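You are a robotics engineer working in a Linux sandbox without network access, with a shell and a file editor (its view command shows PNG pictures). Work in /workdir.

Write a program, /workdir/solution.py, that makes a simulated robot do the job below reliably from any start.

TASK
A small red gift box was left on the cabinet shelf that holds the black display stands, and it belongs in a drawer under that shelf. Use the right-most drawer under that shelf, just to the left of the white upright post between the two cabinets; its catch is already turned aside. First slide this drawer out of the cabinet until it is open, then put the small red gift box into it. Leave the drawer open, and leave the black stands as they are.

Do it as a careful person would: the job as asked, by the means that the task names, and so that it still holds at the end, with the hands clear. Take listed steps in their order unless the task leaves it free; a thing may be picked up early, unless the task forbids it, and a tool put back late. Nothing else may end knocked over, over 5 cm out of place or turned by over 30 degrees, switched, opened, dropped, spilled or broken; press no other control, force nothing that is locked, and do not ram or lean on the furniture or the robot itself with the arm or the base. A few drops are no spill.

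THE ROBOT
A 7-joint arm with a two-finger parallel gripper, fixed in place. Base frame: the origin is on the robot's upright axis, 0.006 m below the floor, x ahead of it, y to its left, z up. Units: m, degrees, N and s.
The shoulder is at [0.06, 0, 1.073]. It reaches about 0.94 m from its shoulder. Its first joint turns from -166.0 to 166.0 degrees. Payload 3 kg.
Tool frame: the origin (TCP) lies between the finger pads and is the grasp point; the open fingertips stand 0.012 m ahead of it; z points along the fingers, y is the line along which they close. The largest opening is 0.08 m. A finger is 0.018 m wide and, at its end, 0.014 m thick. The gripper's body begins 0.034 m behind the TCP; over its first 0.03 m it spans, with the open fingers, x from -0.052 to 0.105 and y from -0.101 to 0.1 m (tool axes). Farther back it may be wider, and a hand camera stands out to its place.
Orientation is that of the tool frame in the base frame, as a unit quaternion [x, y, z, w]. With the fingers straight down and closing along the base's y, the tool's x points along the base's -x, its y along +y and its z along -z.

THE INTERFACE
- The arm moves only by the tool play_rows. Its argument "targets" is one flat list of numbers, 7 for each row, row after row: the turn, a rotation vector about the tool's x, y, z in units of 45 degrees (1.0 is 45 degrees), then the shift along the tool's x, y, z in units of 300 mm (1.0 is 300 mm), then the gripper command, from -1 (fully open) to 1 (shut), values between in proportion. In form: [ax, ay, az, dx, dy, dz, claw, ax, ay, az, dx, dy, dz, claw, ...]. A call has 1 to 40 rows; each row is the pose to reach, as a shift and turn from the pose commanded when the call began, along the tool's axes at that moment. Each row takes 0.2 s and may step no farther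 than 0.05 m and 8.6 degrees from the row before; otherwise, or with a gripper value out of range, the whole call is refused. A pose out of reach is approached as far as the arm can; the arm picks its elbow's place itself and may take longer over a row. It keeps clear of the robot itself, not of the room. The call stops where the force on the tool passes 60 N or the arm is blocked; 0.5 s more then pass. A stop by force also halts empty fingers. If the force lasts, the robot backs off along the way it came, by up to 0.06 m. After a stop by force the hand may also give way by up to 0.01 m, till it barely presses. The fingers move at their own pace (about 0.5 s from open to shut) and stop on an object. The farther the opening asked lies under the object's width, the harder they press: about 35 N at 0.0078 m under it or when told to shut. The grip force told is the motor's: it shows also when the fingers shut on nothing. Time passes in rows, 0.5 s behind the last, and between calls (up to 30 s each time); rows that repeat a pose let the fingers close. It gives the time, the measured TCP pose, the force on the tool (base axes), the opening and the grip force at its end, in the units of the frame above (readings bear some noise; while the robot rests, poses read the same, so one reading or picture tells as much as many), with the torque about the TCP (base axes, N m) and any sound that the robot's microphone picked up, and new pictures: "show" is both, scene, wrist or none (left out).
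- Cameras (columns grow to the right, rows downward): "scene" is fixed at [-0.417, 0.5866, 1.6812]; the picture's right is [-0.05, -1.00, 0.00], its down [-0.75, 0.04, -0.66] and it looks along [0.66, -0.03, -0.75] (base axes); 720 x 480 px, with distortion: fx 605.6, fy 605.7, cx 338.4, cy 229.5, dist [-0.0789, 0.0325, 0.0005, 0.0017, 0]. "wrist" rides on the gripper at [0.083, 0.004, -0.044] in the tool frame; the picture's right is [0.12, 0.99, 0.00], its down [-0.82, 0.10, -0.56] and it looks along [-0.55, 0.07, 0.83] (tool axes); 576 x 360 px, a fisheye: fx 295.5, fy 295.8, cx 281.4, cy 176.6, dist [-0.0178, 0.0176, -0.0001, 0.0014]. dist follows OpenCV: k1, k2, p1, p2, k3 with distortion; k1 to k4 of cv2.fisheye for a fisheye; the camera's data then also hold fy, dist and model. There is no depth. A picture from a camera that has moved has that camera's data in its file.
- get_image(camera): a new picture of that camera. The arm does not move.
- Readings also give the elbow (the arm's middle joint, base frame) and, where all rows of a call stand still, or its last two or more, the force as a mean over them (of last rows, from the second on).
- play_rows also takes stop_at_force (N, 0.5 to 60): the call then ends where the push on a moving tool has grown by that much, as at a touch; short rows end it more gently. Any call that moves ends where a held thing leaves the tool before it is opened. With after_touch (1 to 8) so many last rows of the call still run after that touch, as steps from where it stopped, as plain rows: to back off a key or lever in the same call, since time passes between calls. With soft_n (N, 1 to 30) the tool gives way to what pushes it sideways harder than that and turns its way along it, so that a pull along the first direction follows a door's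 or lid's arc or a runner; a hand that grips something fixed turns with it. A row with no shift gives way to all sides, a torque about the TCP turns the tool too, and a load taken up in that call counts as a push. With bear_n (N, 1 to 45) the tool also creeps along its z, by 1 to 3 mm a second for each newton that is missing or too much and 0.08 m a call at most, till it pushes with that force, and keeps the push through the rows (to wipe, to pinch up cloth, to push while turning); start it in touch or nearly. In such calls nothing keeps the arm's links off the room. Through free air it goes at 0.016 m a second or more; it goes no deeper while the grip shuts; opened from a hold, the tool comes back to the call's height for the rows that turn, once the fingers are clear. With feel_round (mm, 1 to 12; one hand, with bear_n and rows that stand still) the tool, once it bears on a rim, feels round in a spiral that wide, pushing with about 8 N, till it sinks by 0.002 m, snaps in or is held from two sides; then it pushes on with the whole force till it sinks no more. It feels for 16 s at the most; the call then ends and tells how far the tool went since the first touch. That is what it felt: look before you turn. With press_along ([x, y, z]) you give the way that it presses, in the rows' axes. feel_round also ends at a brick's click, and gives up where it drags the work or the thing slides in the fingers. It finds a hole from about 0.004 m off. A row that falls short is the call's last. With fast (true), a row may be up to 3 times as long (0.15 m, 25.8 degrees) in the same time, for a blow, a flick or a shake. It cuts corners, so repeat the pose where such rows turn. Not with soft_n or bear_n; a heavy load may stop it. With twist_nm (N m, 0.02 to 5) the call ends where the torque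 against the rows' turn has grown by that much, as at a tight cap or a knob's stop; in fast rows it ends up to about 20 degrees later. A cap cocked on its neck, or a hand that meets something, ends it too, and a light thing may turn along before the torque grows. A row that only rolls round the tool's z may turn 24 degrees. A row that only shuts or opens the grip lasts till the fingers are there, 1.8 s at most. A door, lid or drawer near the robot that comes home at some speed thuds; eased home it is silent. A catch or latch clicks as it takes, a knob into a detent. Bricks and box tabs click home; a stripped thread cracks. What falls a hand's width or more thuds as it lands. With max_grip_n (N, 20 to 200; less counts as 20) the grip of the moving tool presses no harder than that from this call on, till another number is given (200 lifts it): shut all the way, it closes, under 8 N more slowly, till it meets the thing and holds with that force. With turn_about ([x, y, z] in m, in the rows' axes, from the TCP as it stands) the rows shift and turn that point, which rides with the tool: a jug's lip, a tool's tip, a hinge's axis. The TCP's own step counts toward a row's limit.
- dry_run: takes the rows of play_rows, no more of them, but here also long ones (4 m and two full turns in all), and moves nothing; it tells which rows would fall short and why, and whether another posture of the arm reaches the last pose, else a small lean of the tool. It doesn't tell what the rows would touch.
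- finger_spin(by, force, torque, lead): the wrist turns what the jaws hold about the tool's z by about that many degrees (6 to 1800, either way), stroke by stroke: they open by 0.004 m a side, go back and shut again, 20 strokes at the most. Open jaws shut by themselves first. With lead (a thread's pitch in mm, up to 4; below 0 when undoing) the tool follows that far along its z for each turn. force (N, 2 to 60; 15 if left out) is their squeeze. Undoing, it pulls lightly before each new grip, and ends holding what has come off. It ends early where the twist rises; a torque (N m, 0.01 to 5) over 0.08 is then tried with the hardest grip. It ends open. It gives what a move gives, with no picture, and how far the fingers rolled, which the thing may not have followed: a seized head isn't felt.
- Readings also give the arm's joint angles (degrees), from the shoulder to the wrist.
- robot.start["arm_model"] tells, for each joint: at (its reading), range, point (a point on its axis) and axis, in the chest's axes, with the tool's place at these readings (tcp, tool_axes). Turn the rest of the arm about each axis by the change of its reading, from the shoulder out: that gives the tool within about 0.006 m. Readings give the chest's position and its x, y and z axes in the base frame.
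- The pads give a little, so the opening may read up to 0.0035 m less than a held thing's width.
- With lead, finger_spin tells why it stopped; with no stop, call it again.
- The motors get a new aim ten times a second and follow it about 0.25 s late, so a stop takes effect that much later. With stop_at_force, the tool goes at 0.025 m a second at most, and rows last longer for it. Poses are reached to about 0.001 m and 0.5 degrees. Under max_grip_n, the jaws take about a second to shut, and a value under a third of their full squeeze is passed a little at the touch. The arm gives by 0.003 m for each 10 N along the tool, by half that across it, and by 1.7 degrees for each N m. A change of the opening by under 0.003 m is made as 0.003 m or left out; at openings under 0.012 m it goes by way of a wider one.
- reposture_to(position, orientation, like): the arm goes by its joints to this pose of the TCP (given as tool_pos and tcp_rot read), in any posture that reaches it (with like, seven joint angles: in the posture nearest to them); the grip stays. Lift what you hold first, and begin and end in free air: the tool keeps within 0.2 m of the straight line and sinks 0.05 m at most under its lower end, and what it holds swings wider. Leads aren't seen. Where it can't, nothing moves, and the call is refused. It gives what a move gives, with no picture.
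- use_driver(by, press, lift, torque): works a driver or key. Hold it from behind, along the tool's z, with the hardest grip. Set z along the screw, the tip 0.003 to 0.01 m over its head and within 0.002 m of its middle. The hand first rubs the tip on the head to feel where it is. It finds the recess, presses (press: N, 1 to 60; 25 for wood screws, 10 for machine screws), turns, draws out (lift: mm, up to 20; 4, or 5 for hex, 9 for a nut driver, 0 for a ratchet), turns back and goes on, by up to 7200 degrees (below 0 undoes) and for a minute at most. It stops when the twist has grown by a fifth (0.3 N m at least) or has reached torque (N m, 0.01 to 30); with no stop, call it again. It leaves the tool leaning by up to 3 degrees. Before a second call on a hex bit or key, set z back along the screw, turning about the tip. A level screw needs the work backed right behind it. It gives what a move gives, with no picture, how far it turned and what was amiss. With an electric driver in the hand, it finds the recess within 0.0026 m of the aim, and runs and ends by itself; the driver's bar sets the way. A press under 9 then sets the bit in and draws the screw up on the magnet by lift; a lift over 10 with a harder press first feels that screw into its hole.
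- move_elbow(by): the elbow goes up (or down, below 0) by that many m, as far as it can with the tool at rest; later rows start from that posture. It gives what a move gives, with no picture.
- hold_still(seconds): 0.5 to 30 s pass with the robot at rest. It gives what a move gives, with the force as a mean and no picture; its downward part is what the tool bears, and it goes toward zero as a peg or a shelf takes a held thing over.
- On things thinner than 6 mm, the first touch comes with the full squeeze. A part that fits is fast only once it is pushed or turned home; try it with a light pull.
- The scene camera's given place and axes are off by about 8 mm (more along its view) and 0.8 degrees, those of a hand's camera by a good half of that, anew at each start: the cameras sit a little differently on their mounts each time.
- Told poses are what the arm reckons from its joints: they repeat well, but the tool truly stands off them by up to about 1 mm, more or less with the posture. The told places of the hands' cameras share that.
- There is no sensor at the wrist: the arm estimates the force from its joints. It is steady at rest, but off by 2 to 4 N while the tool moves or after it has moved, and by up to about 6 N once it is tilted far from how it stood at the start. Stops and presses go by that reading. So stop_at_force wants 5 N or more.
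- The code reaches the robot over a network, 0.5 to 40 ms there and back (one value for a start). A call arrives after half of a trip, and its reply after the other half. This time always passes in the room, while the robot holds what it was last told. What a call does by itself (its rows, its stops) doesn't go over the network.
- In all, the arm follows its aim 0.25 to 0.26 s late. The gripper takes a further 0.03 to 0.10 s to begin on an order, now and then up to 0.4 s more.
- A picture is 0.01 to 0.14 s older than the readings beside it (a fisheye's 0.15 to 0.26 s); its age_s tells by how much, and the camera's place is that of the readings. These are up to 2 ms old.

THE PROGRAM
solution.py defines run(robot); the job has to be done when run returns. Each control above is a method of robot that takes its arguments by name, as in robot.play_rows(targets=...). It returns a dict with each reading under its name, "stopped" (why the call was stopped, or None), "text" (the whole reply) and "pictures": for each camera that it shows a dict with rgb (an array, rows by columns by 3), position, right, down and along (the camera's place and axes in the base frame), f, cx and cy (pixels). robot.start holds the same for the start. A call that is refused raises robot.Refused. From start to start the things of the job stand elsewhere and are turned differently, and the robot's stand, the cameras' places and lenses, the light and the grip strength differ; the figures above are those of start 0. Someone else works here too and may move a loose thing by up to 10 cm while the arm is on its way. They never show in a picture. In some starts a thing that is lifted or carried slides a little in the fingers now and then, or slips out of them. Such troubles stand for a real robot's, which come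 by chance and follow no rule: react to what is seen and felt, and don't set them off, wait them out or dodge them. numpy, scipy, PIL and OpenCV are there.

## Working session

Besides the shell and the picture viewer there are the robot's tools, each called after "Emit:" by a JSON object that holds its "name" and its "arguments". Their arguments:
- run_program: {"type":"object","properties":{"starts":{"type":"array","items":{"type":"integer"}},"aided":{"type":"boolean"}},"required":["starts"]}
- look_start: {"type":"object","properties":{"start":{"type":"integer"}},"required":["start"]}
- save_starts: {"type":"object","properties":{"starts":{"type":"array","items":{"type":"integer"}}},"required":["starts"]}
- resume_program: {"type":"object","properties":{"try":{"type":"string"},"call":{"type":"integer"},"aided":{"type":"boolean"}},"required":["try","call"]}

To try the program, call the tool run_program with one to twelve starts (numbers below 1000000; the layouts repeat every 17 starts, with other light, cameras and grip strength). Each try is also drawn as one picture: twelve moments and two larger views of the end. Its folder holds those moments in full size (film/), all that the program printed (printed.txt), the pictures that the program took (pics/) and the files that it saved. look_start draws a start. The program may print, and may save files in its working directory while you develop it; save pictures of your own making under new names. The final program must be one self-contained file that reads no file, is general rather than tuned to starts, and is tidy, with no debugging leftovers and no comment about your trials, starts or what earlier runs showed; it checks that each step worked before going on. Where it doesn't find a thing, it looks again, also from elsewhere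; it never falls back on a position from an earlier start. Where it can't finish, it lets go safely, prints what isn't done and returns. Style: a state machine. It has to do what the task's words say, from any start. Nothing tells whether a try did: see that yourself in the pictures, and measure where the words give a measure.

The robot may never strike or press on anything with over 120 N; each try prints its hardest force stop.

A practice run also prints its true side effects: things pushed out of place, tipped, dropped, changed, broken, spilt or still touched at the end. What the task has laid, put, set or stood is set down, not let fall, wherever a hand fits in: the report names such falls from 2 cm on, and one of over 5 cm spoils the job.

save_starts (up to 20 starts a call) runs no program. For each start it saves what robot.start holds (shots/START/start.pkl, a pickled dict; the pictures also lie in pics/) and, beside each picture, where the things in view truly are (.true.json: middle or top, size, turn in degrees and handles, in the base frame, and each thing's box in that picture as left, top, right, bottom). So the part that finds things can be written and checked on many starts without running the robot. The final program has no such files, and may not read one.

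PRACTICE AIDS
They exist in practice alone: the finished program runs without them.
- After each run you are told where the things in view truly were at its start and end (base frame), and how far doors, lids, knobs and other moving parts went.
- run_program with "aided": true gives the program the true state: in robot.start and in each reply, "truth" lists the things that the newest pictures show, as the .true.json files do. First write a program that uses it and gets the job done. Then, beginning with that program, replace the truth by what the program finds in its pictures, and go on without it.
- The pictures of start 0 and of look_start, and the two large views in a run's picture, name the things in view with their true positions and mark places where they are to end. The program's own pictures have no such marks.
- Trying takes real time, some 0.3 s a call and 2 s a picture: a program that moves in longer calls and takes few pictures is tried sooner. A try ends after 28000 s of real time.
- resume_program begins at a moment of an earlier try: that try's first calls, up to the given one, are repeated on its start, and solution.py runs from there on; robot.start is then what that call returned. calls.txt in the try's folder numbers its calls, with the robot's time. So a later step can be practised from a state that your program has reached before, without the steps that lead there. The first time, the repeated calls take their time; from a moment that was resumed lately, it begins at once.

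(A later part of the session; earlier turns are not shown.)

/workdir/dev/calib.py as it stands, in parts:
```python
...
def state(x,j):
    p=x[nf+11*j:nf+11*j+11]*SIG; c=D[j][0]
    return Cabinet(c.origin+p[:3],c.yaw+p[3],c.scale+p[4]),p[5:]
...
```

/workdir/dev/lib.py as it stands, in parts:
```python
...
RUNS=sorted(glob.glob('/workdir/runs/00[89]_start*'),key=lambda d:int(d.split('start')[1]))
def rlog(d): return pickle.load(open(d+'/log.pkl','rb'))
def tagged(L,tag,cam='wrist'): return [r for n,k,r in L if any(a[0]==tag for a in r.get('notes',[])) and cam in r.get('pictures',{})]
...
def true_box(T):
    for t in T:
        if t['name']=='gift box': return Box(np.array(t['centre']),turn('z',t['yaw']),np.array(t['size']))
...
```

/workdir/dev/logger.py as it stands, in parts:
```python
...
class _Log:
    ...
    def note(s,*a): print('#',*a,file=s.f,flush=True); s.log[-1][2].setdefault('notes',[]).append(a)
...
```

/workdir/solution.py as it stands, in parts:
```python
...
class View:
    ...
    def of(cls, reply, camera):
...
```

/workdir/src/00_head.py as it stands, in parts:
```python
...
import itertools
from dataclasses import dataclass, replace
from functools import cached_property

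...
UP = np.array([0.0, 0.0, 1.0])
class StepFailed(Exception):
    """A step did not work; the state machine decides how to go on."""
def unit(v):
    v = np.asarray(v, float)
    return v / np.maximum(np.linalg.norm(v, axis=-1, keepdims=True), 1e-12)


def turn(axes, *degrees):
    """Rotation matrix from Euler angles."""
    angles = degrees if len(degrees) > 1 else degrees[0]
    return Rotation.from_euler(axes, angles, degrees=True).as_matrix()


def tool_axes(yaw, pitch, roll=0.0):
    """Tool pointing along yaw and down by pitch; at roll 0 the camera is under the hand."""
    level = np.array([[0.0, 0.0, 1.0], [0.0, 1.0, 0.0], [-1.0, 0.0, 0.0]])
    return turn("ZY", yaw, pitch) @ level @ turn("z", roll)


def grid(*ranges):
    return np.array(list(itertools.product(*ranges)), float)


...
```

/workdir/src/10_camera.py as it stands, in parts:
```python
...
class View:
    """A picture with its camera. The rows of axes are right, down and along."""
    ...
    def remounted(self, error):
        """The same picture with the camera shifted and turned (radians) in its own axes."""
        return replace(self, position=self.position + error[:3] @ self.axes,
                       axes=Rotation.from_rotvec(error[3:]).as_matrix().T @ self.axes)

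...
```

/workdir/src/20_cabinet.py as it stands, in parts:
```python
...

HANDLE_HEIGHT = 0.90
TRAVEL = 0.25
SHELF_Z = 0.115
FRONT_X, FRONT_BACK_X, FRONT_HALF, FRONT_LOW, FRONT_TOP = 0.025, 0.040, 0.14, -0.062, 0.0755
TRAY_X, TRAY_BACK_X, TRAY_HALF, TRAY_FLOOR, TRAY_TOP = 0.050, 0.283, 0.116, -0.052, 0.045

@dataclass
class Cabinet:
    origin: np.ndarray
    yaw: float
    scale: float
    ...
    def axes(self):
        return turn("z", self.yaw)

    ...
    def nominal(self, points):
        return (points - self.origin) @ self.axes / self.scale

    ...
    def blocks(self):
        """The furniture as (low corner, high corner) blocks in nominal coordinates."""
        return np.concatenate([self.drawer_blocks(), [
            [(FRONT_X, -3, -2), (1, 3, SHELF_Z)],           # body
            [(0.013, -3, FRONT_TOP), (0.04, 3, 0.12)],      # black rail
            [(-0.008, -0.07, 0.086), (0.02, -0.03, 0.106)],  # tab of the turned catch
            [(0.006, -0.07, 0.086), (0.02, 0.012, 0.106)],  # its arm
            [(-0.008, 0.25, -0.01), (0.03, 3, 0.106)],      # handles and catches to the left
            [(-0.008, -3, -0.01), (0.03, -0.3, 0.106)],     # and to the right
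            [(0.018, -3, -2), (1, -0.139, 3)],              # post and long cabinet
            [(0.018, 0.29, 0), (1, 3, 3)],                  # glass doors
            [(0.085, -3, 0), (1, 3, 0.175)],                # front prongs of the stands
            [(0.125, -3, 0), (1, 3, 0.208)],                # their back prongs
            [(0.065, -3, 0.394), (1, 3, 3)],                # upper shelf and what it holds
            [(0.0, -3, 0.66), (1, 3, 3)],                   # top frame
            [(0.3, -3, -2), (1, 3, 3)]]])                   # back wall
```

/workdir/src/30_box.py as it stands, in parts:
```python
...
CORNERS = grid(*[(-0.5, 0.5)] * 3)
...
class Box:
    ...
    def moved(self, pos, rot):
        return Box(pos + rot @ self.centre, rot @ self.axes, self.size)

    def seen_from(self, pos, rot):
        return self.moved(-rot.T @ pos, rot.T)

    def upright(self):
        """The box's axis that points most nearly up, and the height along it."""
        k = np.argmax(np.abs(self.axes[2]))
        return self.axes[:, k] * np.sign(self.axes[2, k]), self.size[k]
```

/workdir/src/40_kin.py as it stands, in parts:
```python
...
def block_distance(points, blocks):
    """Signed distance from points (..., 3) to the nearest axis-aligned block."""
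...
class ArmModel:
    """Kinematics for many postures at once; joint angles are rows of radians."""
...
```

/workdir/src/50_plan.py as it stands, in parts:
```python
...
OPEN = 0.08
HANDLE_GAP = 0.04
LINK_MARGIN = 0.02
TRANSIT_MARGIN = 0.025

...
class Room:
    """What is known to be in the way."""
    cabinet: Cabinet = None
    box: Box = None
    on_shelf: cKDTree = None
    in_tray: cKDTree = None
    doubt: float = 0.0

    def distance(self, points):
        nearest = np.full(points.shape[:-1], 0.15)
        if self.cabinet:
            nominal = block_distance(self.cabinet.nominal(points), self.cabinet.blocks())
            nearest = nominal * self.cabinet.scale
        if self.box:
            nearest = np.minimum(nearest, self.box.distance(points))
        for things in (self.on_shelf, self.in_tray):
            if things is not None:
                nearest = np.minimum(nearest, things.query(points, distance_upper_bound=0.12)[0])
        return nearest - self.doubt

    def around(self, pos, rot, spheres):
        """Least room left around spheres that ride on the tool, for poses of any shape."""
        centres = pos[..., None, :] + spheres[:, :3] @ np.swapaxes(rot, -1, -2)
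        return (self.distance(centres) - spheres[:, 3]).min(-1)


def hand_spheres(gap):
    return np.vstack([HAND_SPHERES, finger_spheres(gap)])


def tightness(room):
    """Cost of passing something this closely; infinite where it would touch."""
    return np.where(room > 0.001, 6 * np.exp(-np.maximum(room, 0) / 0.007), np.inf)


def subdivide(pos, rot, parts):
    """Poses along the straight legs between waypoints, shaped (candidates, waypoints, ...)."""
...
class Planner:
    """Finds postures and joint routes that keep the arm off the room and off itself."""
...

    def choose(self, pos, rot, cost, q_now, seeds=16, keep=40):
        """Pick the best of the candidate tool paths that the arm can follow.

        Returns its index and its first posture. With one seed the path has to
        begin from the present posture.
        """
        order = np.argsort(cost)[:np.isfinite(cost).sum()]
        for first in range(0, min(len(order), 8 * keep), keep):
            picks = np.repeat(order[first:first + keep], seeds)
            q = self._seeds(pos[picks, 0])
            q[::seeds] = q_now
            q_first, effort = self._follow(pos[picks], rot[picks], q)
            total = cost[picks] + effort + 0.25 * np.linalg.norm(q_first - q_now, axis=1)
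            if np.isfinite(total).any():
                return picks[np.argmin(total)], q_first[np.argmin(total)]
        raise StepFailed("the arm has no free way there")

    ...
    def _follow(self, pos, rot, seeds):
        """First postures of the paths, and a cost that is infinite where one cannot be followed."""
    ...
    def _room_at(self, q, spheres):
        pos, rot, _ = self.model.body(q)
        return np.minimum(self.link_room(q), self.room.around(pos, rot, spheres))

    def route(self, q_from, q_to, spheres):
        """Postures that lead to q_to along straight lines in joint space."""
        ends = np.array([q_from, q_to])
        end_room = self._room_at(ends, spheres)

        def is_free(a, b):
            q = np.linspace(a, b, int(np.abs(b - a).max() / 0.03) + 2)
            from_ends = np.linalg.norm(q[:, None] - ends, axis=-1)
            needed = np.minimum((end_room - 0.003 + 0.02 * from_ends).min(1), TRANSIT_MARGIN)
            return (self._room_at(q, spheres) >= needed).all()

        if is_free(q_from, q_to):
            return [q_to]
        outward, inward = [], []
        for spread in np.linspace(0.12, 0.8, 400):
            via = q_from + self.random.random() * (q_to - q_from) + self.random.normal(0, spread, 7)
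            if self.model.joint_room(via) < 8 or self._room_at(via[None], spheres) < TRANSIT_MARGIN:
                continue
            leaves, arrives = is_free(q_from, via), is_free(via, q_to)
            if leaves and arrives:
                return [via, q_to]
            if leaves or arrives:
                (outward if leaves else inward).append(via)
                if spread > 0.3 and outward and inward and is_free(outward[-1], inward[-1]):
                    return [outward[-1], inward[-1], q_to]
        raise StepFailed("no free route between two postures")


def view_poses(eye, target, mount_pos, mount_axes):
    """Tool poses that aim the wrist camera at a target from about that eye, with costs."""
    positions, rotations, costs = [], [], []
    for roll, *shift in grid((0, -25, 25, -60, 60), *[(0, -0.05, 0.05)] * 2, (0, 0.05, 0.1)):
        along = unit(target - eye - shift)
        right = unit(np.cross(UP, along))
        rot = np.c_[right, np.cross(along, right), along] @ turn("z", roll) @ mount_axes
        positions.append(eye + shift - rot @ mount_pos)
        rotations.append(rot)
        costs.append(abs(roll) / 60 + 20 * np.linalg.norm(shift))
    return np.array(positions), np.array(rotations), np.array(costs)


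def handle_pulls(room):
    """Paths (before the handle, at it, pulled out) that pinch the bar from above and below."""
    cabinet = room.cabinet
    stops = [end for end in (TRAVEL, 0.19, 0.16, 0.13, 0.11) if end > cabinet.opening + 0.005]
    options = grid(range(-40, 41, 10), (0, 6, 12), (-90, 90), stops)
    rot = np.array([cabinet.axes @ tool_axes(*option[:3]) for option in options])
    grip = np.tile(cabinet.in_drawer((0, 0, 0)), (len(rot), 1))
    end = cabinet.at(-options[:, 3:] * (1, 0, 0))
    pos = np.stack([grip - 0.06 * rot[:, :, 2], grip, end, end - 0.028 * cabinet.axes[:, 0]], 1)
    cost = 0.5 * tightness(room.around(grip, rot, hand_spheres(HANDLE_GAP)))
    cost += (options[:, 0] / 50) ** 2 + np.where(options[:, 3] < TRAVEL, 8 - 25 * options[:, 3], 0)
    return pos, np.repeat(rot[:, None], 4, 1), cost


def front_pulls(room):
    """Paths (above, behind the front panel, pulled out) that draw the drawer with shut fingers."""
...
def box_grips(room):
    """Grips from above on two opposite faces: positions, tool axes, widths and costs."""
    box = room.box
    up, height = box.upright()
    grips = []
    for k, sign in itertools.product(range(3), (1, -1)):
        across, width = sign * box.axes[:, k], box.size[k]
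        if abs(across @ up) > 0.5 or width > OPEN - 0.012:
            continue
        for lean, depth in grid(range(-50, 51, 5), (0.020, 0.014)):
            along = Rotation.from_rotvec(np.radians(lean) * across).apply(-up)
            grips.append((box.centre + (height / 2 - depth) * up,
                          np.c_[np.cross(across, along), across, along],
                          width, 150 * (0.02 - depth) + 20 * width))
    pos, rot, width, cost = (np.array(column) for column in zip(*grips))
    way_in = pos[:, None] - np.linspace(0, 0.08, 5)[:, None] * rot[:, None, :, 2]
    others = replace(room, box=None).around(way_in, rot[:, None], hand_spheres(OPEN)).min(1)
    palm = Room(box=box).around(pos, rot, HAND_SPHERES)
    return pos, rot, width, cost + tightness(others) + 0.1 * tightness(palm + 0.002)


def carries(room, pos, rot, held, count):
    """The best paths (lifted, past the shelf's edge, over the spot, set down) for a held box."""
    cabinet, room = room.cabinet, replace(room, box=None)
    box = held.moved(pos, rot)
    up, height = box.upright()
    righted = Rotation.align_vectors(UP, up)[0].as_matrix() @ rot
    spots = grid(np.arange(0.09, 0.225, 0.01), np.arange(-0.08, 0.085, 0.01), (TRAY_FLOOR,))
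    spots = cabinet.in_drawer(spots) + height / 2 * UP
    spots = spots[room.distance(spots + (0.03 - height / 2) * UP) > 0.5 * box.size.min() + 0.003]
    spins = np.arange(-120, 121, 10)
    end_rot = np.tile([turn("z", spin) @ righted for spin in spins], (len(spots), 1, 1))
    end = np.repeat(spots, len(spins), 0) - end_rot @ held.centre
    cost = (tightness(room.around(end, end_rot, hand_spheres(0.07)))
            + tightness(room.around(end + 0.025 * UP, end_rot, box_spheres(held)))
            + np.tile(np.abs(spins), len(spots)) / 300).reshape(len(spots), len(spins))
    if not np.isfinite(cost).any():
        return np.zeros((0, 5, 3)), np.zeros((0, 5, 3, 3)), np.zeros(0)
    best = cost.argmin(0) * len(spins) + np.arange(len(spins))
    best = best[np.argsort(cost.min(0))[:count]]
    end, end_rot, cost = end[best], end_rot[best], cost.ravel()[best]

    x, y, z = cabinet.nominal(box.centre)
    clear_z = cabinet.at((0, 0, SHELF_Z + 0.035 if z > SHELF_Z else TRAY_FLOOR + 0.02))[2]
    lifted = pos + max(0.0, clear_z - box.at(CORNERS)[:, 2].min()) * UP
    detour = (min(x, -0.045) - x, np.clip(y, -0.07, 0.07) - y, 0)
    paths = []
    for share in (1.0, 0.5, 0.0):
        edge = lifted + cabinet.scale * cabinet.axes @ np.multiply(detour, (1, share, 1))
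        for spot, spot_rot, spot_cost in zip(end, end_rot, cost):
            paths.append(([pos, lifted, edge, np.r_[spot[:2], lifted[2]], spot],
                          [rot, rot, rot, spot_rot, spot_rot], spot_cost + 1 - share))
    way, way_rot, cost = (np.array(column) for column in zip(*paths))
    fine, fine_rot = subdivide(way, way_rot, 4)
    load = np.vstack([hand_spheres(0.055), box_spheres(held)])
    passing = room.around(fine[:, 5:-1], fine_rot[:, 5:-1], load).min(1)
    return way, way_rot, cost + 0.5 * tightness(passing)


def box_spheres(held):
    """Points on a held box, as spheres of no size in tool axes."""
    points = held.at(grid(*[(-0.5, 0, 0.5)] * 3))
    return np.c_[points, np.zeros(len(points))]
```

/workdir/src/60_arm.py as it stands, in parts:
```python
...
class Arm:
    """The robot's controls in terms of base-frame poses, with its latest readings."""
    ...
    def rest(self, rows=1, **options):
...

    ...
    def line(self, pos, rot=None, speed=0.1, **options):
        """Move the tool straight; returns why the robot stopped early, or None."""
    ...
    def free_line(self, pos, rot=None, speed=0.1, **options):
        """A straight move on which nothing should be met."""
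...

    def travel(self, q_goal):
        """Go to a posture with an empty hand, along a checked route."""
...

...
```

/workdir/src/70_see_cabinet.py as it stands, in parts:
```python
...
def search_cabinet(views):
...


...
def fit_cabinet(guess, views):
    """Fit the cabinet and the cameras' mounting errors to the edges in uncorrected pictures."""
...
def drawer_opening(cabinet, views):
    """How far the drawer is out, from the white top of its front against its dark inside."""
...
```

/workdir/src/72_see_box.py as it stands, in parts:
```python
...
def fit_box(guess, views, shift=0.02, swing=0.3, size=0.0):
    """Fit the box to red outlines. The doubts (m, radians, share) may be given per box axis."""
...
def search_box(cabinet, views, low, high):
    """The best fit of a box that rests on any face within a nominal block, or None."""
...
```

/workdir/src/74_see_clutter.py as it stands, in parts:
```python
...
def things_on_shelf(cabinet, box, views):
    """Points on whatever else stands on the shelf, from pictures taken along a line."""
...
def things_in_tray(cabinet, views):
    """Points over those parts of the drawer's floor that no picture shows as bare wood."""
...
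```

```bash
cd /workdir && python3 - <<'E'
p='src/50_plan.py'; s=open(p).read()
a=s.index('    def route(self'); b=s.index('def view_poses')
s=s[:a]+'''    def route(self, q_from, q_to, spheres):
        """Postures that lead to q_to along straight lines in joint space (RRT-Connect)."""
        ends = np.array([q_from, q_to])
        end_room = self._room_at(ends, spheres)

        def advance(a, b):
            """The farthest free posture on the way from a to b: b itself if all is free."""
            q = np.linspace(a, b, int(np.abs(b - a).max() / 0.03) + 2)
            from_ends = np.linalg.norm(q[:, None] - ends, axis=-1)
            needed = np.minimum((end_room - 0.003 + 0.02 * from_ends).min(1), TRANSIT_MARGIN)
            blocked = self._room_at(q, spheres) < needed
            return q[int(0.8 * np.argmax(blocked))] if blocked.any() else b

        def grow(tree, aim):
            path = min(tree, key=lambda path: np.linalg.norm(path[-1] - aim))
            tree.append(path + [advance(path[-1], aim)])
            return tree[-1][-1]

        trees = [[[q_from]], [[q_to]]]
        tip = q_to
        for attempt in range(1500):
            tree = trees[attempt % 2]
            if grow(tree, tip) is tip:
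                break
            aim = tree[self.random.integers(len(tree))][-1] + self.random.normal(0, 0.3, 7)
            tip = grow(tree, np.clip(aim, self.model.low + 0.15, self.model.high - 0.15))
        else:
            raise StepFailed("no free route between two postures")
        ahead, corners = trees[0][-1][1:] + trees[1][-1][-2::-1], [q_from]
        while ahead:
            skip = next((k for k in range(len(ahead) - 1, 0, -1)
                         if advance(corners[-1], ahead[k]) is ahead[k]), 0)
            corners.append(ahead[skip])
            ahead = ahead[skip + 1:]
        return corners[1:]


'''+s[b:]
s=s.replace('''    doubt: float = 0.0
''','''    doubt: float = 0.0
    assume_stands: bool = True
''').replace('''            nominal = block_distance(self.cabinet.nominal(points), self.cabinet.blocks())
            nearest = nominal * self.cabinet.scale
''','''            blocks = [*self.cabinet.blocks(), *(STAND_BLOCKS if self.assume_stands else [])]
            nearest = block_distance(self.cabinet.nominal(points), blocks) * self.cabinet.scale
''')
a=s.index('    x, y, z = cabinet.nominal(box.centre)'); b=s.index('def box_spheres')
s=s[:a]+'''    x, y, z = cabinet.nominal(box.centre)
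    bottom = cabinet.nominal(box.at(CORNERS))[:, 2].min()
    ground = SHELF_Z if x > -0.04 and z > SHELF_Z else TRAY_FLOOR
    paths = []
    for clearance, share in grid((0.035, 0.07), (1.0, 0.5, 0.0)):
        detour = (min(0, -0.045 - x), share * (np.clip(y, -0.07, 0.07) - y),
                  max(0, ground + clearance - bottom))
        lifted, aside, out = pos + cabinet.scale * np.triu([detour] * 3)[::-1] @ cabinet.axes.T
        for spot, spot_rot, spot_cost in zip(end, end_rot, cost):
            paths.append(([pos, lifted, aside, out, np.r_[spot[:2], lifted[2]], spot],
                          [rot] * 4 + [spot_rot] * 2, spot_cost + 30 * clearance - share))
    way, way_rot, cost = (np.array(column) for column in zip(*paths))
    fine, fine_rot = (part[:, 4:-1] for part in subdivide(way, way_rot, 4))
    hand = room.around(fine, fine_rot, hand_spheres(0.055)).min(1)
    load = replace(room, assume_stands=False).around(fine, fine_rot, box_spheres(held)).min(1)
    return way, way_rot, cost + 0.5 * tightness(np.minimum(hand, load))


def pick_and_place(room):
    """Paths from before a grip on the box, through the grip, to its place in the drawer."""
    paths = []
    grip, grip_rot, grip_cost = box_grips(room)
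    for k in np.argsort(grip_cost)[:min(24, np.isfinite(grip_cost).sum())]:
        pos, rot = grip[k], grip_rot[k]
        for way, way_rot, cost in zip(*carries(room, pos, rot, room.box.seen_from(pos, rot), 3)):
            paths.append(([pos - APPROACH * rot[:, 2], *way], [rot, *way_rot], grip_cost[k] + cost))
    if not paths:
        raise StepFailed("the hand has no room to take the box and set it down")
    return [np.array(column) for column in zip(*paths)]


'''+s[b:]
s=s.replace("np.zeros((0, 5, 3)), np.zeros((0, 5, 3, 3)), np.zeros(0)","np.zeros((0, 6, 3)), np.zeros((0, 6, 3, 3)), np.zeros(0)")
s=s.replace('''(lifted, past the shelf's edge, over the spot, set down) for a held box."""''','''(lifted, aside, past the shelf's edge, over the spot, down) for a held box."""''')
s=s.replace("positions, tool axes, widths and costs.","positions, tool axes and costs.")
s=s.replace('''                          width, 150 * (0.02 - depth) + 20 * width))
    pos, rot, width, cost =''','''                          150 * (0.02 - depth) + 20 * width))
    pos, rot, cost =''').replace("    return pos, rot, width, cost + tightness(others) + 0.1 * tightness(palm + 0.002)","    camera_on_top = rot[:, 2, 0] > 0\n    return pos, rot, cost + tightness(others) + 0.1 * tightness(palm + 0.002) + 0.5 * camera_on_top")
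s=s.replace("LINK_MARGIN = 0.02\n","APPROACH = 0.08\nLINK_MARGIN = 0.02\n")
s=s.replace('''    def choose(self, pos, rot, cost, q_now, seeds=16, keep=40):
        """Pick the best of the candidate tool paths that the arm can follow.

        Returns its index and its first posture. With one seed the path has to
        begin from the present posture.
        """''','''    def choose(self, pos, rot, cost, q_now, seeds=10, keep=40):
        """Pick the best of the candidate tool paths that the arm can follow.

        Returns its poses and its first posture. With one seed the path has to
        begin from the present posture.
        """''').replace("self._follow(pos[picks], rot[picks], q)","self._follow(*subdivide(pos[picks], rot[picks], 4), q)").replace('''                return picks[np.argmin(total)], q_first[np.argmin(total)]''','''                best = np.argmin(total)
                return list(zip(pos[picks[best]], rot[picks[best]])), q_first[best]''')
a=s.index('def view_poses'); b=s.index('def handle_pulls')
s=s[:a]+'''def view_paths(room, eye, target, sweep, camera_pos, camera_axes):
    """Paths that aim the wrist camera at a target from about that eye, then shift it by sweep."""
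    paths = []
    for roll, *shift in grid((0, -25, 25, -60, 60), *[(0, -0.05, 0.05)] * 2, (0, 0.05, 0.1)):
        along = unit(target - eye - shift)
        right = unit(np.cross(UP, along))
        rot = np.c_[right, np.cross(along, right), along] @ turn("z", roll) @ camera_axes
        pos = eye + shift - rot @ camera_pos
        paths.append(([pos, pos + sweep], [rot, rot], abs(roll) / 60 + 20 * np.linalg.norm(shift)))
    pos, rot, cost = (np.array(column) for column in zip(*paths))
    clear = room.around(*subdivide(pos, rot, 4), hand_spheres(OPEN)).min(1)
    return pos, rot, cost + tightness(clear - 0.02)


'''+s[b:]
open(p,'w').write(s)

p='src/20_cabinet.py'; s=open(p).read()
s=s.replace('''            [(0.085, -3, 0), (1, 3, 0.175)],                # front prongs of the stands
            [(0.125, -3, 0), (1, 3, 0.208)],                # their back prongs
''','')
s=s.replace('''

@dataclass
class Cabinet''','''
# Where the low front prongs and the high back prongs of the display stands may be.
STAND_BLOCKS = np.array([[(0.085, -3, 0), (1, 3, 0.175)], [(0.125, -3, 0), (1, 3, 0.208)]])


@dataclass
class Cabinet''')
open(p,'w').write(s)
p='src/00_head.py'; s=open(p).read()
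s=s.replace("from dataclasses import dataclass, replace\n","from collections import Counter\nfrom dataclasses import dataclass, replace\nfrom enum import Enum, auto\n")
open(p,'w').write(s)
E
cat >> src/72_see_box.py <<'E'
def box_in_hand(held, view, pos, rot):
    """Where a pinched box sits in tool axes now; it can only slide and swing between the pads."""
    closing = np.abs(held.axes[1]) > 0.7
    fits = []
    for drop, tilt in grid((0, 0.008, 0.016, 0.024), (0, -15, 15, -30, 30)):
        guess = held.moved(-drop * rot[2], np.eye(3)).moved(pos, rot @ turn("y", tilt))
        fits.append(fit_box(guess, [view], np.where(closing, 0.002, 0.008), np.where(closing, 0.1, 0.02)))
        if fits[0].agreement > 0.8:
            break
    best = max(fits, key=lambda fit: fit.merit)
    return best.thing.seen_from(pos, rot) if best.agreement > 0.55 else held


E
cat > src/80_job.py <<'E'
# ------------------------------------------------------------------------------ the job

FULLY_OPEN = 0.96 * TRAVEL
OPEN_ENOUGH = 0.8 * TRAVEL


class State(Enum):
    FIND_CABINET = auto()
    MEASURE_CABINET = auto()
    PULL_HANDLE = auto()
    DRAW_BY_FRONT = auto()
    CHECK_DRAWER = auto()
    FIND_BOX = auto()
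    GRIP_BOX = auto()
    CARRY = auto()
    PUT_BACK = auto()
    SET_DOWN = auto()
    CHECK_RESULT = auto()
    GIVE_UP = auto()
    DONE = auto()


# Where to go on when a state fails with an empty hand.
AFTER_FAILURE = {
    State.FIND_CABINET: State.FIND_CABINET, State.MEASURE_CABINET: State.FIND_CABINET,
    State.PULL_HANDLE: State.CHECK_DRAWER, State.DRAW_BY_FRONT: State.CHECK_DRAWER,
    State.CHECK_DRAWER: State.CHECK_DRAWER, State.FIND_BOX: State.CHECK_RESULT,
    State.GRIP_BOX: State.FIND_BOX, State.CARRY: State.CHECK_RESULT,
    State.PUT_BACK: State.FIND_BOX, State.SET_DOWN: State.CHECK_RESULT,
    State.CHECK_RESULT: State.FIND_BOX}
MAX_VISITS = 8


class Job:
    """The state machine. Each state is the method of its name and returns the next state."""

    def __init__(self, robot):
        self.failures = (StepFailed, robot.Refused)
        self.room = Room()
        self.planner = Planner(ArmModel(robot.start), self.room)
        self.arm = Arm(robot, self.planner)
        self.pictures = [View.of(robot.start, camera) for camera in ("scene", "wrist")]
        self.camera_pos = (self.pictures[1].position - self.arm.pos) @ self.arm.rot
        self.camera_axes = self.pictures[1].axes @ self.arm.rot
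        self.mount = np.zeros(6)
        self.state, self.visits = State.FIND_CABINET, Counter()
        self.held = self.taken_from = self.way = self.way_out = None

    @property
    def cabinet(self):
        return self.room.cabinet

    def run(self):
        while self.state is not State.DONE:
            self.visits[self.state] += 1
            if self.visits[self.state] > MAX_VISITS:
                self.state = State.GIVE_UP
            try:
                self.state = getattr(self, self.state.name.lower())()
            except self.failures as failure:
                print(f"{self.state.name}: {failure}")
                self.state = self.recover()

    def recover(self):
        self.way = None
        if self.holds_box():
            return State.CARRY if self.visits[State.CARRY] % 3 else State.PUT_BACK
        try:
            self.let_go()
        except self.failures as failure:
            print(f"Drawing back: {failure}")
        return AFTER_FAILURE[self.state]

    # ---- states

    def find_cabinet(self):
        attempt = self.visits[self.state] - 1
        if attempt:
            if not self.cabinet or attempt > 1:
                self.look_around(attempt)
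            self.pictures = [self.arm.picture("scene"), self.arm.picture()]
        fit = search_cabinet(self.pictures)
        if fit.agreement < 0.6 or fit.merit < 70:
            raise StepFailed("the cabinet is not in the pictures")
        self.room.cabinet, self.room.doubt = fit.thing, 0.015
        return State.MEASURE_CABINET

    def measure_cabinet(self):
        if self.look((-0.30, 0.05, 0.32), (0.03, 0.05, 0.08)).newest_agreement < 0.75:
            raise StepFailed("this is not the drawer beside the post")
        self.look_at_front()
        self.room.doubt = 0.0
        self.cabinet.opening = drawer_opening(self.cabinet, self.newest(3))
        return State.PULL_HANDLE if self.cabinet.opening < FULLY_OPEN else State.CHECK_DRAWER

    def pull_handle(self):
        arm = self.arm
        planned_for = self.cabinet.origin
        _, (handle, rot), (end, _), (clear, _) = self.begin(handle_pulls(self.room))
        self.add_picture()
        handle, end, clear = np.array([handle, end, clear]) + self.cabinet.origin - planned_for
        arm.grip(HANDLE_GAP)
        self.way_out = clear - end
        arm.free_line(handle - 0.025 * rot[:, 2], rot)
        arm.free_line(handle, rot, 0.02, stop_at_force=10)
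        arm.grip(0, max_grip_n=200, soft_n=12)
        arm.rest()
        if abs(arm.gap - HANDLE_THICKNESS * self.cabinet.scale) > 0.005:
            raise StepFailed("the fingers did not shut on the handle")
        self.draw_out(np.linalg.norm(end - handle), soft_n=12)
        self.let_go()
        return State.CHECK_DRAWER

    def draw_by_front(self):
        arm = self.arm
        _, (behind, rot), *_ = self.begin(front_pulls(self.room))
        arm.grip(0.02)
        self.way_out = 0.07 * UP
        arm.free_line(behind, rot, 0.025, stop_at_force=10)
        arm.free_line(behind - 0.016 * self.cabinet.axes[:, 0], rot, 0.02)
        self.draw_out((TRAVEL - self.cabinet.opening) * self.cabinet.scale)
        arm.free_line(arm.pos + 0.009 * self.cabinet.axes[:, 0])
        self.let_go()
        return State.CHECK_DRAWER

    def check_drawer(self):
        views = self.look_at_front() if self.cabinet.opening < 0.08 else self.look_into_drawer()
        opening = self.cabinet.opening = drawer_opening(self.cabinet, views)
        if opening < (FULLY_OPEN if self.visits[self.state] < 4 else OPEN_ENOUGH):
            by_front = opening > 0.1 and self.visits[State.DRAW_BY_FRONT] < self.visits[State.PULL_HANDLE]
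            return State.DRAW_BY_FRONT if by_front else State.PULL_HANDLE
        self.room.in_tray = cKDTree(things_in_tray(self.cabinet, views))
        return State.FIND_BOX

    def find_box(self):
        self.room.box, self.room.assume_stands = None, True
        (first, rot), (last, _) = self.aim((-0.21, 0.0, 0.33), (0.07, 0.0, 0.21), (0, 0.2, 0))
        views = []
        for pos in np.linspace(first, last, 6):
            self.arm.free_line(pos, rot)
            views.append(self.picture())
        fit = search_box(self.cabinet, views, (0, -0.14, SHELF_Z), (0.26, 0.45, SHELF_Z + 0.11))
        if not fit:
            raise StepFailed("no red box is on the shelf")
        self.room.box = fit.thing
        self.room.on_shelf = cKDTree(things_on_shelf(self.cabinet, fit.thing, views))
        return State.GRIP_BOX

    def grip_box(self):
        arm, box = self.arm, self.room.box
        try:
            way = self.begin(pick_and_place(self.room))
        except StepFailed:
            self.room.assume_stands = False
            way = self.begin(pick_and_place(self.room))
        grip, rot = way[1]
        self.way_out = -0.04 * rot[:, 2]
        for short in (APPROACH / 2, 0.0):
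            self.check_box_stays()
            arm.free_line(grip - short * rot[:, 2], rot, 0.025, stop_at_force=10)
            self.way_out = -APPROACH * rot[:, 2]
        self.check_box_stays()
        arm.grip(0, max_grip_n=25)
        self.held, self.taken_from, self.room.box = box.seen_from(arm.pos, arm.rot), box, None
        if not self.holds_box():
            raise StepFailed("the fingers did not shut on the box")
        self.way = way[2:]
        return State.CARRY

    def carry(self):
        arm = self.arm
        if not self.way:
            paths = carries(self.room, arm.pos, arm.rot, self.held, 10)
            self.way = self.planner.choose(*paths, arm.q, seeds=1)[0][1:]
        *corners, (spot, spot_rot) = self.way
        for pos, rot in corners + [(spot + 0.03 * UP, spot_rot)]:
            if np.linalg.norm(pos - arm.pos) < 0.003 and np.allclose(rot, arm.rot, atol=0.03):
                continue
            if pos[2] < arm.pos[2] - 0.01:
                self.way_out = 0.08 * UP
            arm.free_line(pos, rot, 0.06)
            if self.box_has_slid():
                self.way = None
                over_its_place = np.hypot(*(arm.pos - self.taken_from.centre)[:2]) < 0.01
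                regrip = over_its_place and self.visits[State.PUT_BACK] < 2
                return State.PUT_BACK if regrip and self.held.distance(np.zeros((1, 3))) > -0.012 else State.CARRY
        return State.SET_DOWN

    def put_back(self):
        rot = self.taken_from.axes @ self.held.axes.T
        pos = self.taken_from.centre - rot @ self.held.centre
        self.arm.free_line(np.r_[pos[:2], max(self.arm.pos[2], pos[2] + 0.01)], rot, 0.05)
        self.way_out = -APPROACH * rot[:, 2]
        self.lower_box(pos, rot)
        return State.FIND_BOX

    def set_down(self):
        self.way_out = 0.1 * UP
        self.lower_box(*self.way[-1])
        return State.CHECK_RESULT

    def check_result(self):
        views = self.look_into_drawer()
        self.cabinet.opening = drawer_opening(self.cabinet, views)
        if self.cabinet.opening < OPEN_ENOUGH:
            return State.CHECK_DRAWER
        low = np.array([FRONT_BACK_X - self.cabinet.opening, -TRAY_HALF, TRAY_FLOOR])
        high = np.array([FRONT_X, TRAY_HALF, FRONT_TOP])
        fit = search_box(self.cabinet, views, low, high)
        centre = fit and self.cabinet.nominal(fit.thing.centre)
        if not fit or (centre < low).any() or (centre > high).any():
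            raise StepFailed("the box is not in the drawer")
        print(f"Done: the drawer is {self.cabinet.opening / TRAVEL:.0%} open and the box is in it.")
        return State.DONE

    def give_up(self):
        try:
            self.put_back() if self.holds_box() else self.let_go()
        except self.failures as failure:
            print(f"Letting go: {failure}")
        if not self.cabinet or self.cabinet.opening < OPEN_ENOUGH:
            print("Not done: the drawer is not open.")
        print("Not done: the gift box has not been seen in the drawer.")
        return State.DONE

    # ---- looking

    def picture(self):
        return self.arm.picture().remounted(self.mount)

    def newest(self, count):
        return [view.remounted(self.mount) for view in self.pictures[-count:]]

    def add_picture(self):
        """Take a picture, and with it refine the cabinet and the camera's mounting."""
        self.pictures = self.pictures[:8] + self.pictures[8:][-3:] + [self.arm.picture()]
        fit = fit_cabinet(self.cabinet, self.pictures)
        self.room.cabinet, self.mount = fit.thing, fit.mounts["wrist"]
        return fit

    def aim(self, eye, target, sweep=(0, 0, 0)):
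        """Bring the camera to a nominal place, or near it when the state is being repeated."""
        if self.visits[self.state] > 1:
            eye = eye + self.planner.random.uniform(-0.03, 0.03, 3)
        at = self.cabinet.at
        return self.begin(view_paths(self.room, at(eye), at(target), at(sweep) - at((0, 0, 0)),
                                     self.camera_pos, self.camera_axes))

    def look(self, eye, target):
        self.aim(eye, target)
        return self.add_picture()

    def look_at_front(self):
        self.look((-0.19, 0.17, 0.17), (0.03, 0.05, 0.06))
        self.look((-0.19, -0.10, 0.15), (0.03, 0.02, 0.06))
        return self.newest(2)

    def look_into_drawer(self):
        out = self.cabinet.opening
        self.look((0.07 - out, -0.06, 0.33), (0.17 - out, -0.02, 0.02))
        self.look((-out, 0.07, 0.34), (0.16 - out, 0.0, 0.02))
        return self.newest(2)

    def look_around(self, attempt):
        """Hold the hand close to the robot, with the camera looking out in another direction."""
        shoulder = self.planner.model.shoulder
        away = self.arm.pos - shoulder
        bearing = np.degrees(np.arctan2(away[1], away[0])) + 35 * (attempt - 1) * (-1) ** attempt
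        pos = shoulder + grid((0.30, 0.34), (0,), (0.15, 0.22)) @ turn("z", bearing).T
        rot = np.tile(tool_axes(bearing, 90), (len(pos), 1, 1, 1))
        self.begin((pos[:, None], rot, np.arange(len(pos), dtype=float)))

    def check_box_stays(self):
        fit = fit_box(self.room.box, [self.picture()], 0.004, 0.03)
        if fit.agreement < 0.5 or np.linalg.norm(fit.thing.centre - self.room.box.centre) > 0.007:
            raise StepFailed("the box is no longer where it was")

    def holds_box(self):
        if self.held is None:
            return False
        width = self.held.size[np.argmax(np.abs(self.held.axes[1]))]
        return abs(self.arm.gap - width) < 0.006 and self.arm.squeeze > 5

    def box_has_slid(self):
        now = box_in_hand(self.held, self.picture(), self.arm.pos, self.arm.rot)
        if not self.holds_box():
            raise StepFailed("the box has left the fingers")
        slid = np.linalg.norm(now.at(CORNERS) - self.held.at(CORNERS), axis=1).mean() > 0.005
        if slid:
            print("The box has slid in the fingers.")
            self.held = now
        return slid

    # ---- handling

    def begin(self, paths):
        """Choose among candidate paths and travel to the start of the chosen one."""
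        way, posture = self.planner.choose(*paths, self.arm.q)
        self.arm.travel(posture)
        return way

    def draw_out(self, distance, **options):
        """Pull the drawer outward, and ease it up to its stop if that is where it is going."""
        arm, cabinet = self.arm, self.cabinet
        start, out = arm.pos, -cabinet.axes[:, 0]
        to_stop = cabinet.opening + distance / cabinet.scale > FULLY_OPEN
        try:
            arm.free_line(start + max(0, distance - 0.01 * to_stop) * out, speed=0.05, **options)
            if to_stop:
                arm.line(arm.pos + 0.018 * out, speed=0.01, stop_at_force=10)
                arm.line(arm.pos - 0.003 * out, speed=0.02)
        finally:
            cabinet.opening = min(TRAVEL, cabinet.opening + (arm.pos - start) @ out / cabinet.scale)

    def lower_box(self, pos, rot):
        """Lower the box till something bears it, then let go. An early touch is tried twice."""
        arm, touch = self.arm, np.inf
        for _ in range(4):
            arm.line(pos - 0.015 * UP, rot, 0.01, stop_at_force=6)
            if arm.pos[2] < pos[2] + 0.006 or abs(arm.pos[2] - touch) < 0.003:
                break
            touch = arm.pos[2]
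            arm.free_line(arm.pos + 0.006 * UP, rot, 0.02)
        self.room.box = self.held.moved(arm.pos, arm.rot)
        self.let_go()

    def let_go(self):
        """Open the fingers a little, draw the hand back, then open them fully."""
        arm, way_out = self.arm, self.way_out
        self.held = self.way_out = None
        if way_out is not None:
            arm.grip(min(OPEN, arm.gap + 0.022))
            arm.line(arm.pos + way_out, speed=0.06)
        arm.grip(OPEN)


def run(robot):
    Job(robot).run()
E
sed -i 's/^HANDLE_HEIGHT = 0.90/HANDLE_HEIGHT, HANDLE_THICKNESS = 0.90, 0.016/' src/20_cabinet.py
cat > dev/t_held.py <<'E'
from lib import *
np.set_printoptions(precision=1)
F=pickle.load(open('fits.pkl','rb'))
for d in RUNS:
    L=rlog(d); cab,m=F[d]; W=lambda t:[View.of(r,'wrist').remounted(m['wrist']) for r in tagged(L,t)]
    if not W('held'): continue
    b=fit_box(true_box(L[0][2]['truth']),W('box'),size=0.03).thing
    pr=lambda r:(np.array(r['tool_pos']),Rotation.from_quat(r['tcp_rot']).as_matrix())
    held=b.seen_from(*pr(tagged(L,'atgrip')[0])); o=[]
    for t in('pregrip','atgrip'):
        f=fit_box(b,W(t),0.004,0.03); o.append('%.2f %.1f'%(f.agreement,np.linalg.norm(f.thing.centre-b.centre)*1000))
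    for v,r in zip(W('held'),tagged(L,'held')):
        t=time.process_time(); n=box_in_hand(held,v,*pr(r)); w=n.moved(*pr(r)); tb=true_box(r['truth'])
        o.append('| moved %.1f err %s tilt %.0f/%s %.1fs'%(np.linalg.norm(n.at(CORNERS)-held.at(CORNERS),axis=1).mean()*1000,(w.centre-tb.centre)*1000,np.degrees(np.arccos(w.upright()[0][2])),[x['tilt'] for x in r['truth'] if x['name']=='gift box'][0],time.process_time()-t))
    print(d[-7:],*o)
E
cd dev && python3 t_held.py
```

```text
_start0 0.94 3.3 0.95 4.9 | moved 6.2 err [-2.3 -2.3  0. ] tilt 5/0 0.0s | moved 1.9 err [ 1.  -0.6  0.4] tilt 0/0 0.0s
_start1 0.90 1.9 0.89 2.7 | moved 4.5 err [ 0.7  2.9 -2.1] tilt 2/2 0.2s | moved 4.8 err [ 2.4 -1.7 -2.2] tilt 0/2 0.0s
_start2 0.89 1.3 0.80 1.6 | moved 2.7 err [ 1.1 -0.4 -1.1] tilt 0/0 0.0s | moved 2.2 err [ 0.6 -1.   0.5] tilt 1/0 0.0s
_start3 0.89 0.4 0.82 0.8 | moved 2.0 err [-0.6 -0.8  1. ] tilt 2/4 0.0s | moved 1.8 err [-0.8 -0.7  1.6] tilt 2/4 0.0s
_start4 0.96 0.9 0.90 0.3 | moved 17.7 err [ 0.3 -0.3 -1.1] tilt 2/0 0.2s | moved 30.4 err [ 0.7  0.2 -1.1] tilt 21/19 0.2s
_start5 0.96 2.4 0.94 3.1 | moved 4.2 err [ 2.3  2.2 -2.5] tilt 4/4 0.0s | moved 4.5 err [ 1.4  1.5 -3. ] tilt 3/4 0.0s
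_start6 0.96 0.6 0.93 1.8 | moved 2.9 err [ 1.4  0.6 -1. ] tilt 2/1 0.0s | moved 3.0 err [-0.4 -1.7 -0.6] tilt 1/1 0.0s
_start8 0.93 3.1 0.82 2.3 | moved 2.6 err [ 2.5 -2.1  0.2] tilt 6/3 0.0s | moved 2.5 err [-0.3 -0.5 -1. ] tilt 3/3 0.0s
_start9 0.95 0.9 0.81 2.7 | moved 2.9 err [-0.5  0.6  0.5] tilt 3/4 0.0s | moved 3.6 err [-0.1  0.3  1.6] tilt 4/4 0.0s
start10 0.96 0.4 0.91 1.1 | moved 2.7 err [ 0.2  0.7 -0.6] tilt 1/4 0.0s | moved 1.9 err [ 0.6  0.2 -0.4] tilt 4/4 0.0s
start11 0.86 1.3 0.89 2.4 | moved 3.2 err [ 2.   1.6 -1.3] tilt 3/4 0.0s | moved 4.0 err [ 2.4  0.4 -1.7] tilt 2/4 0.0s
start16 0.90 0.5 0.88 1.1 | moved 2.9 err [0.4 0.3 1.3] tilt 4/5 0.0s | moved 2.2 err [ 0.8 -0.4  0.9] tilt 6/5 0.0s
```

```bash
cd /workdir && sed -i 's/axis=1).mean() > 0.005/axis=1).mean() > 0.007/; s/self.room.box.centre) > 0.007/self.room.box.centre) > 0.008/' src/80_job.py && cat > dev/notes.py <<'E'

def _wrap_state(name):
    fn=getattr(Job,name)
    def g(self,*a,**k):
        LOG.note(name.upper(),'cpu %.1f'%_tm.process_time()); r=fn(self,*a,**k)
        c=self.cabinet
        if name in('measure_cabinet','find_cabinet','pull_handle','check_drawer'): LOG.note('cab',c.origin,round(c.yaw,2),round(c.scale,4),round(c.opening,4),self.mount)
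        if name=='find_box':
            LOG.note('box',self.room.box.centre,c.nominal(self.room.box.centre),self.room.box.size,self.room.on_shelf.n)
            _pk.dump((vars(c),vars(self.room.box),self.room.on_shelf.data,self.room.in_tray.data,self.mount,len(LOG.log)),open('room.pkl','wb'))
        return r
    setattr(Job,name,g)
for _s in State:
    if _s is not State.DONE: _wrap_state(_s.name.lower())
E
cat > build.sh <<'E'
#!/bin/sh
cd /workdir
if [ "$1" = clean ]; then cat src/*.py > solution.py; else cat src/*.py $1 dev/logger.py dev/notes.py > solution.py; fi
python3 -c "import ast;ast.parse(open('solution.py').read())"
E
mv build.sh dev/; sh dev/build.sh
```

```text
(no output)
```

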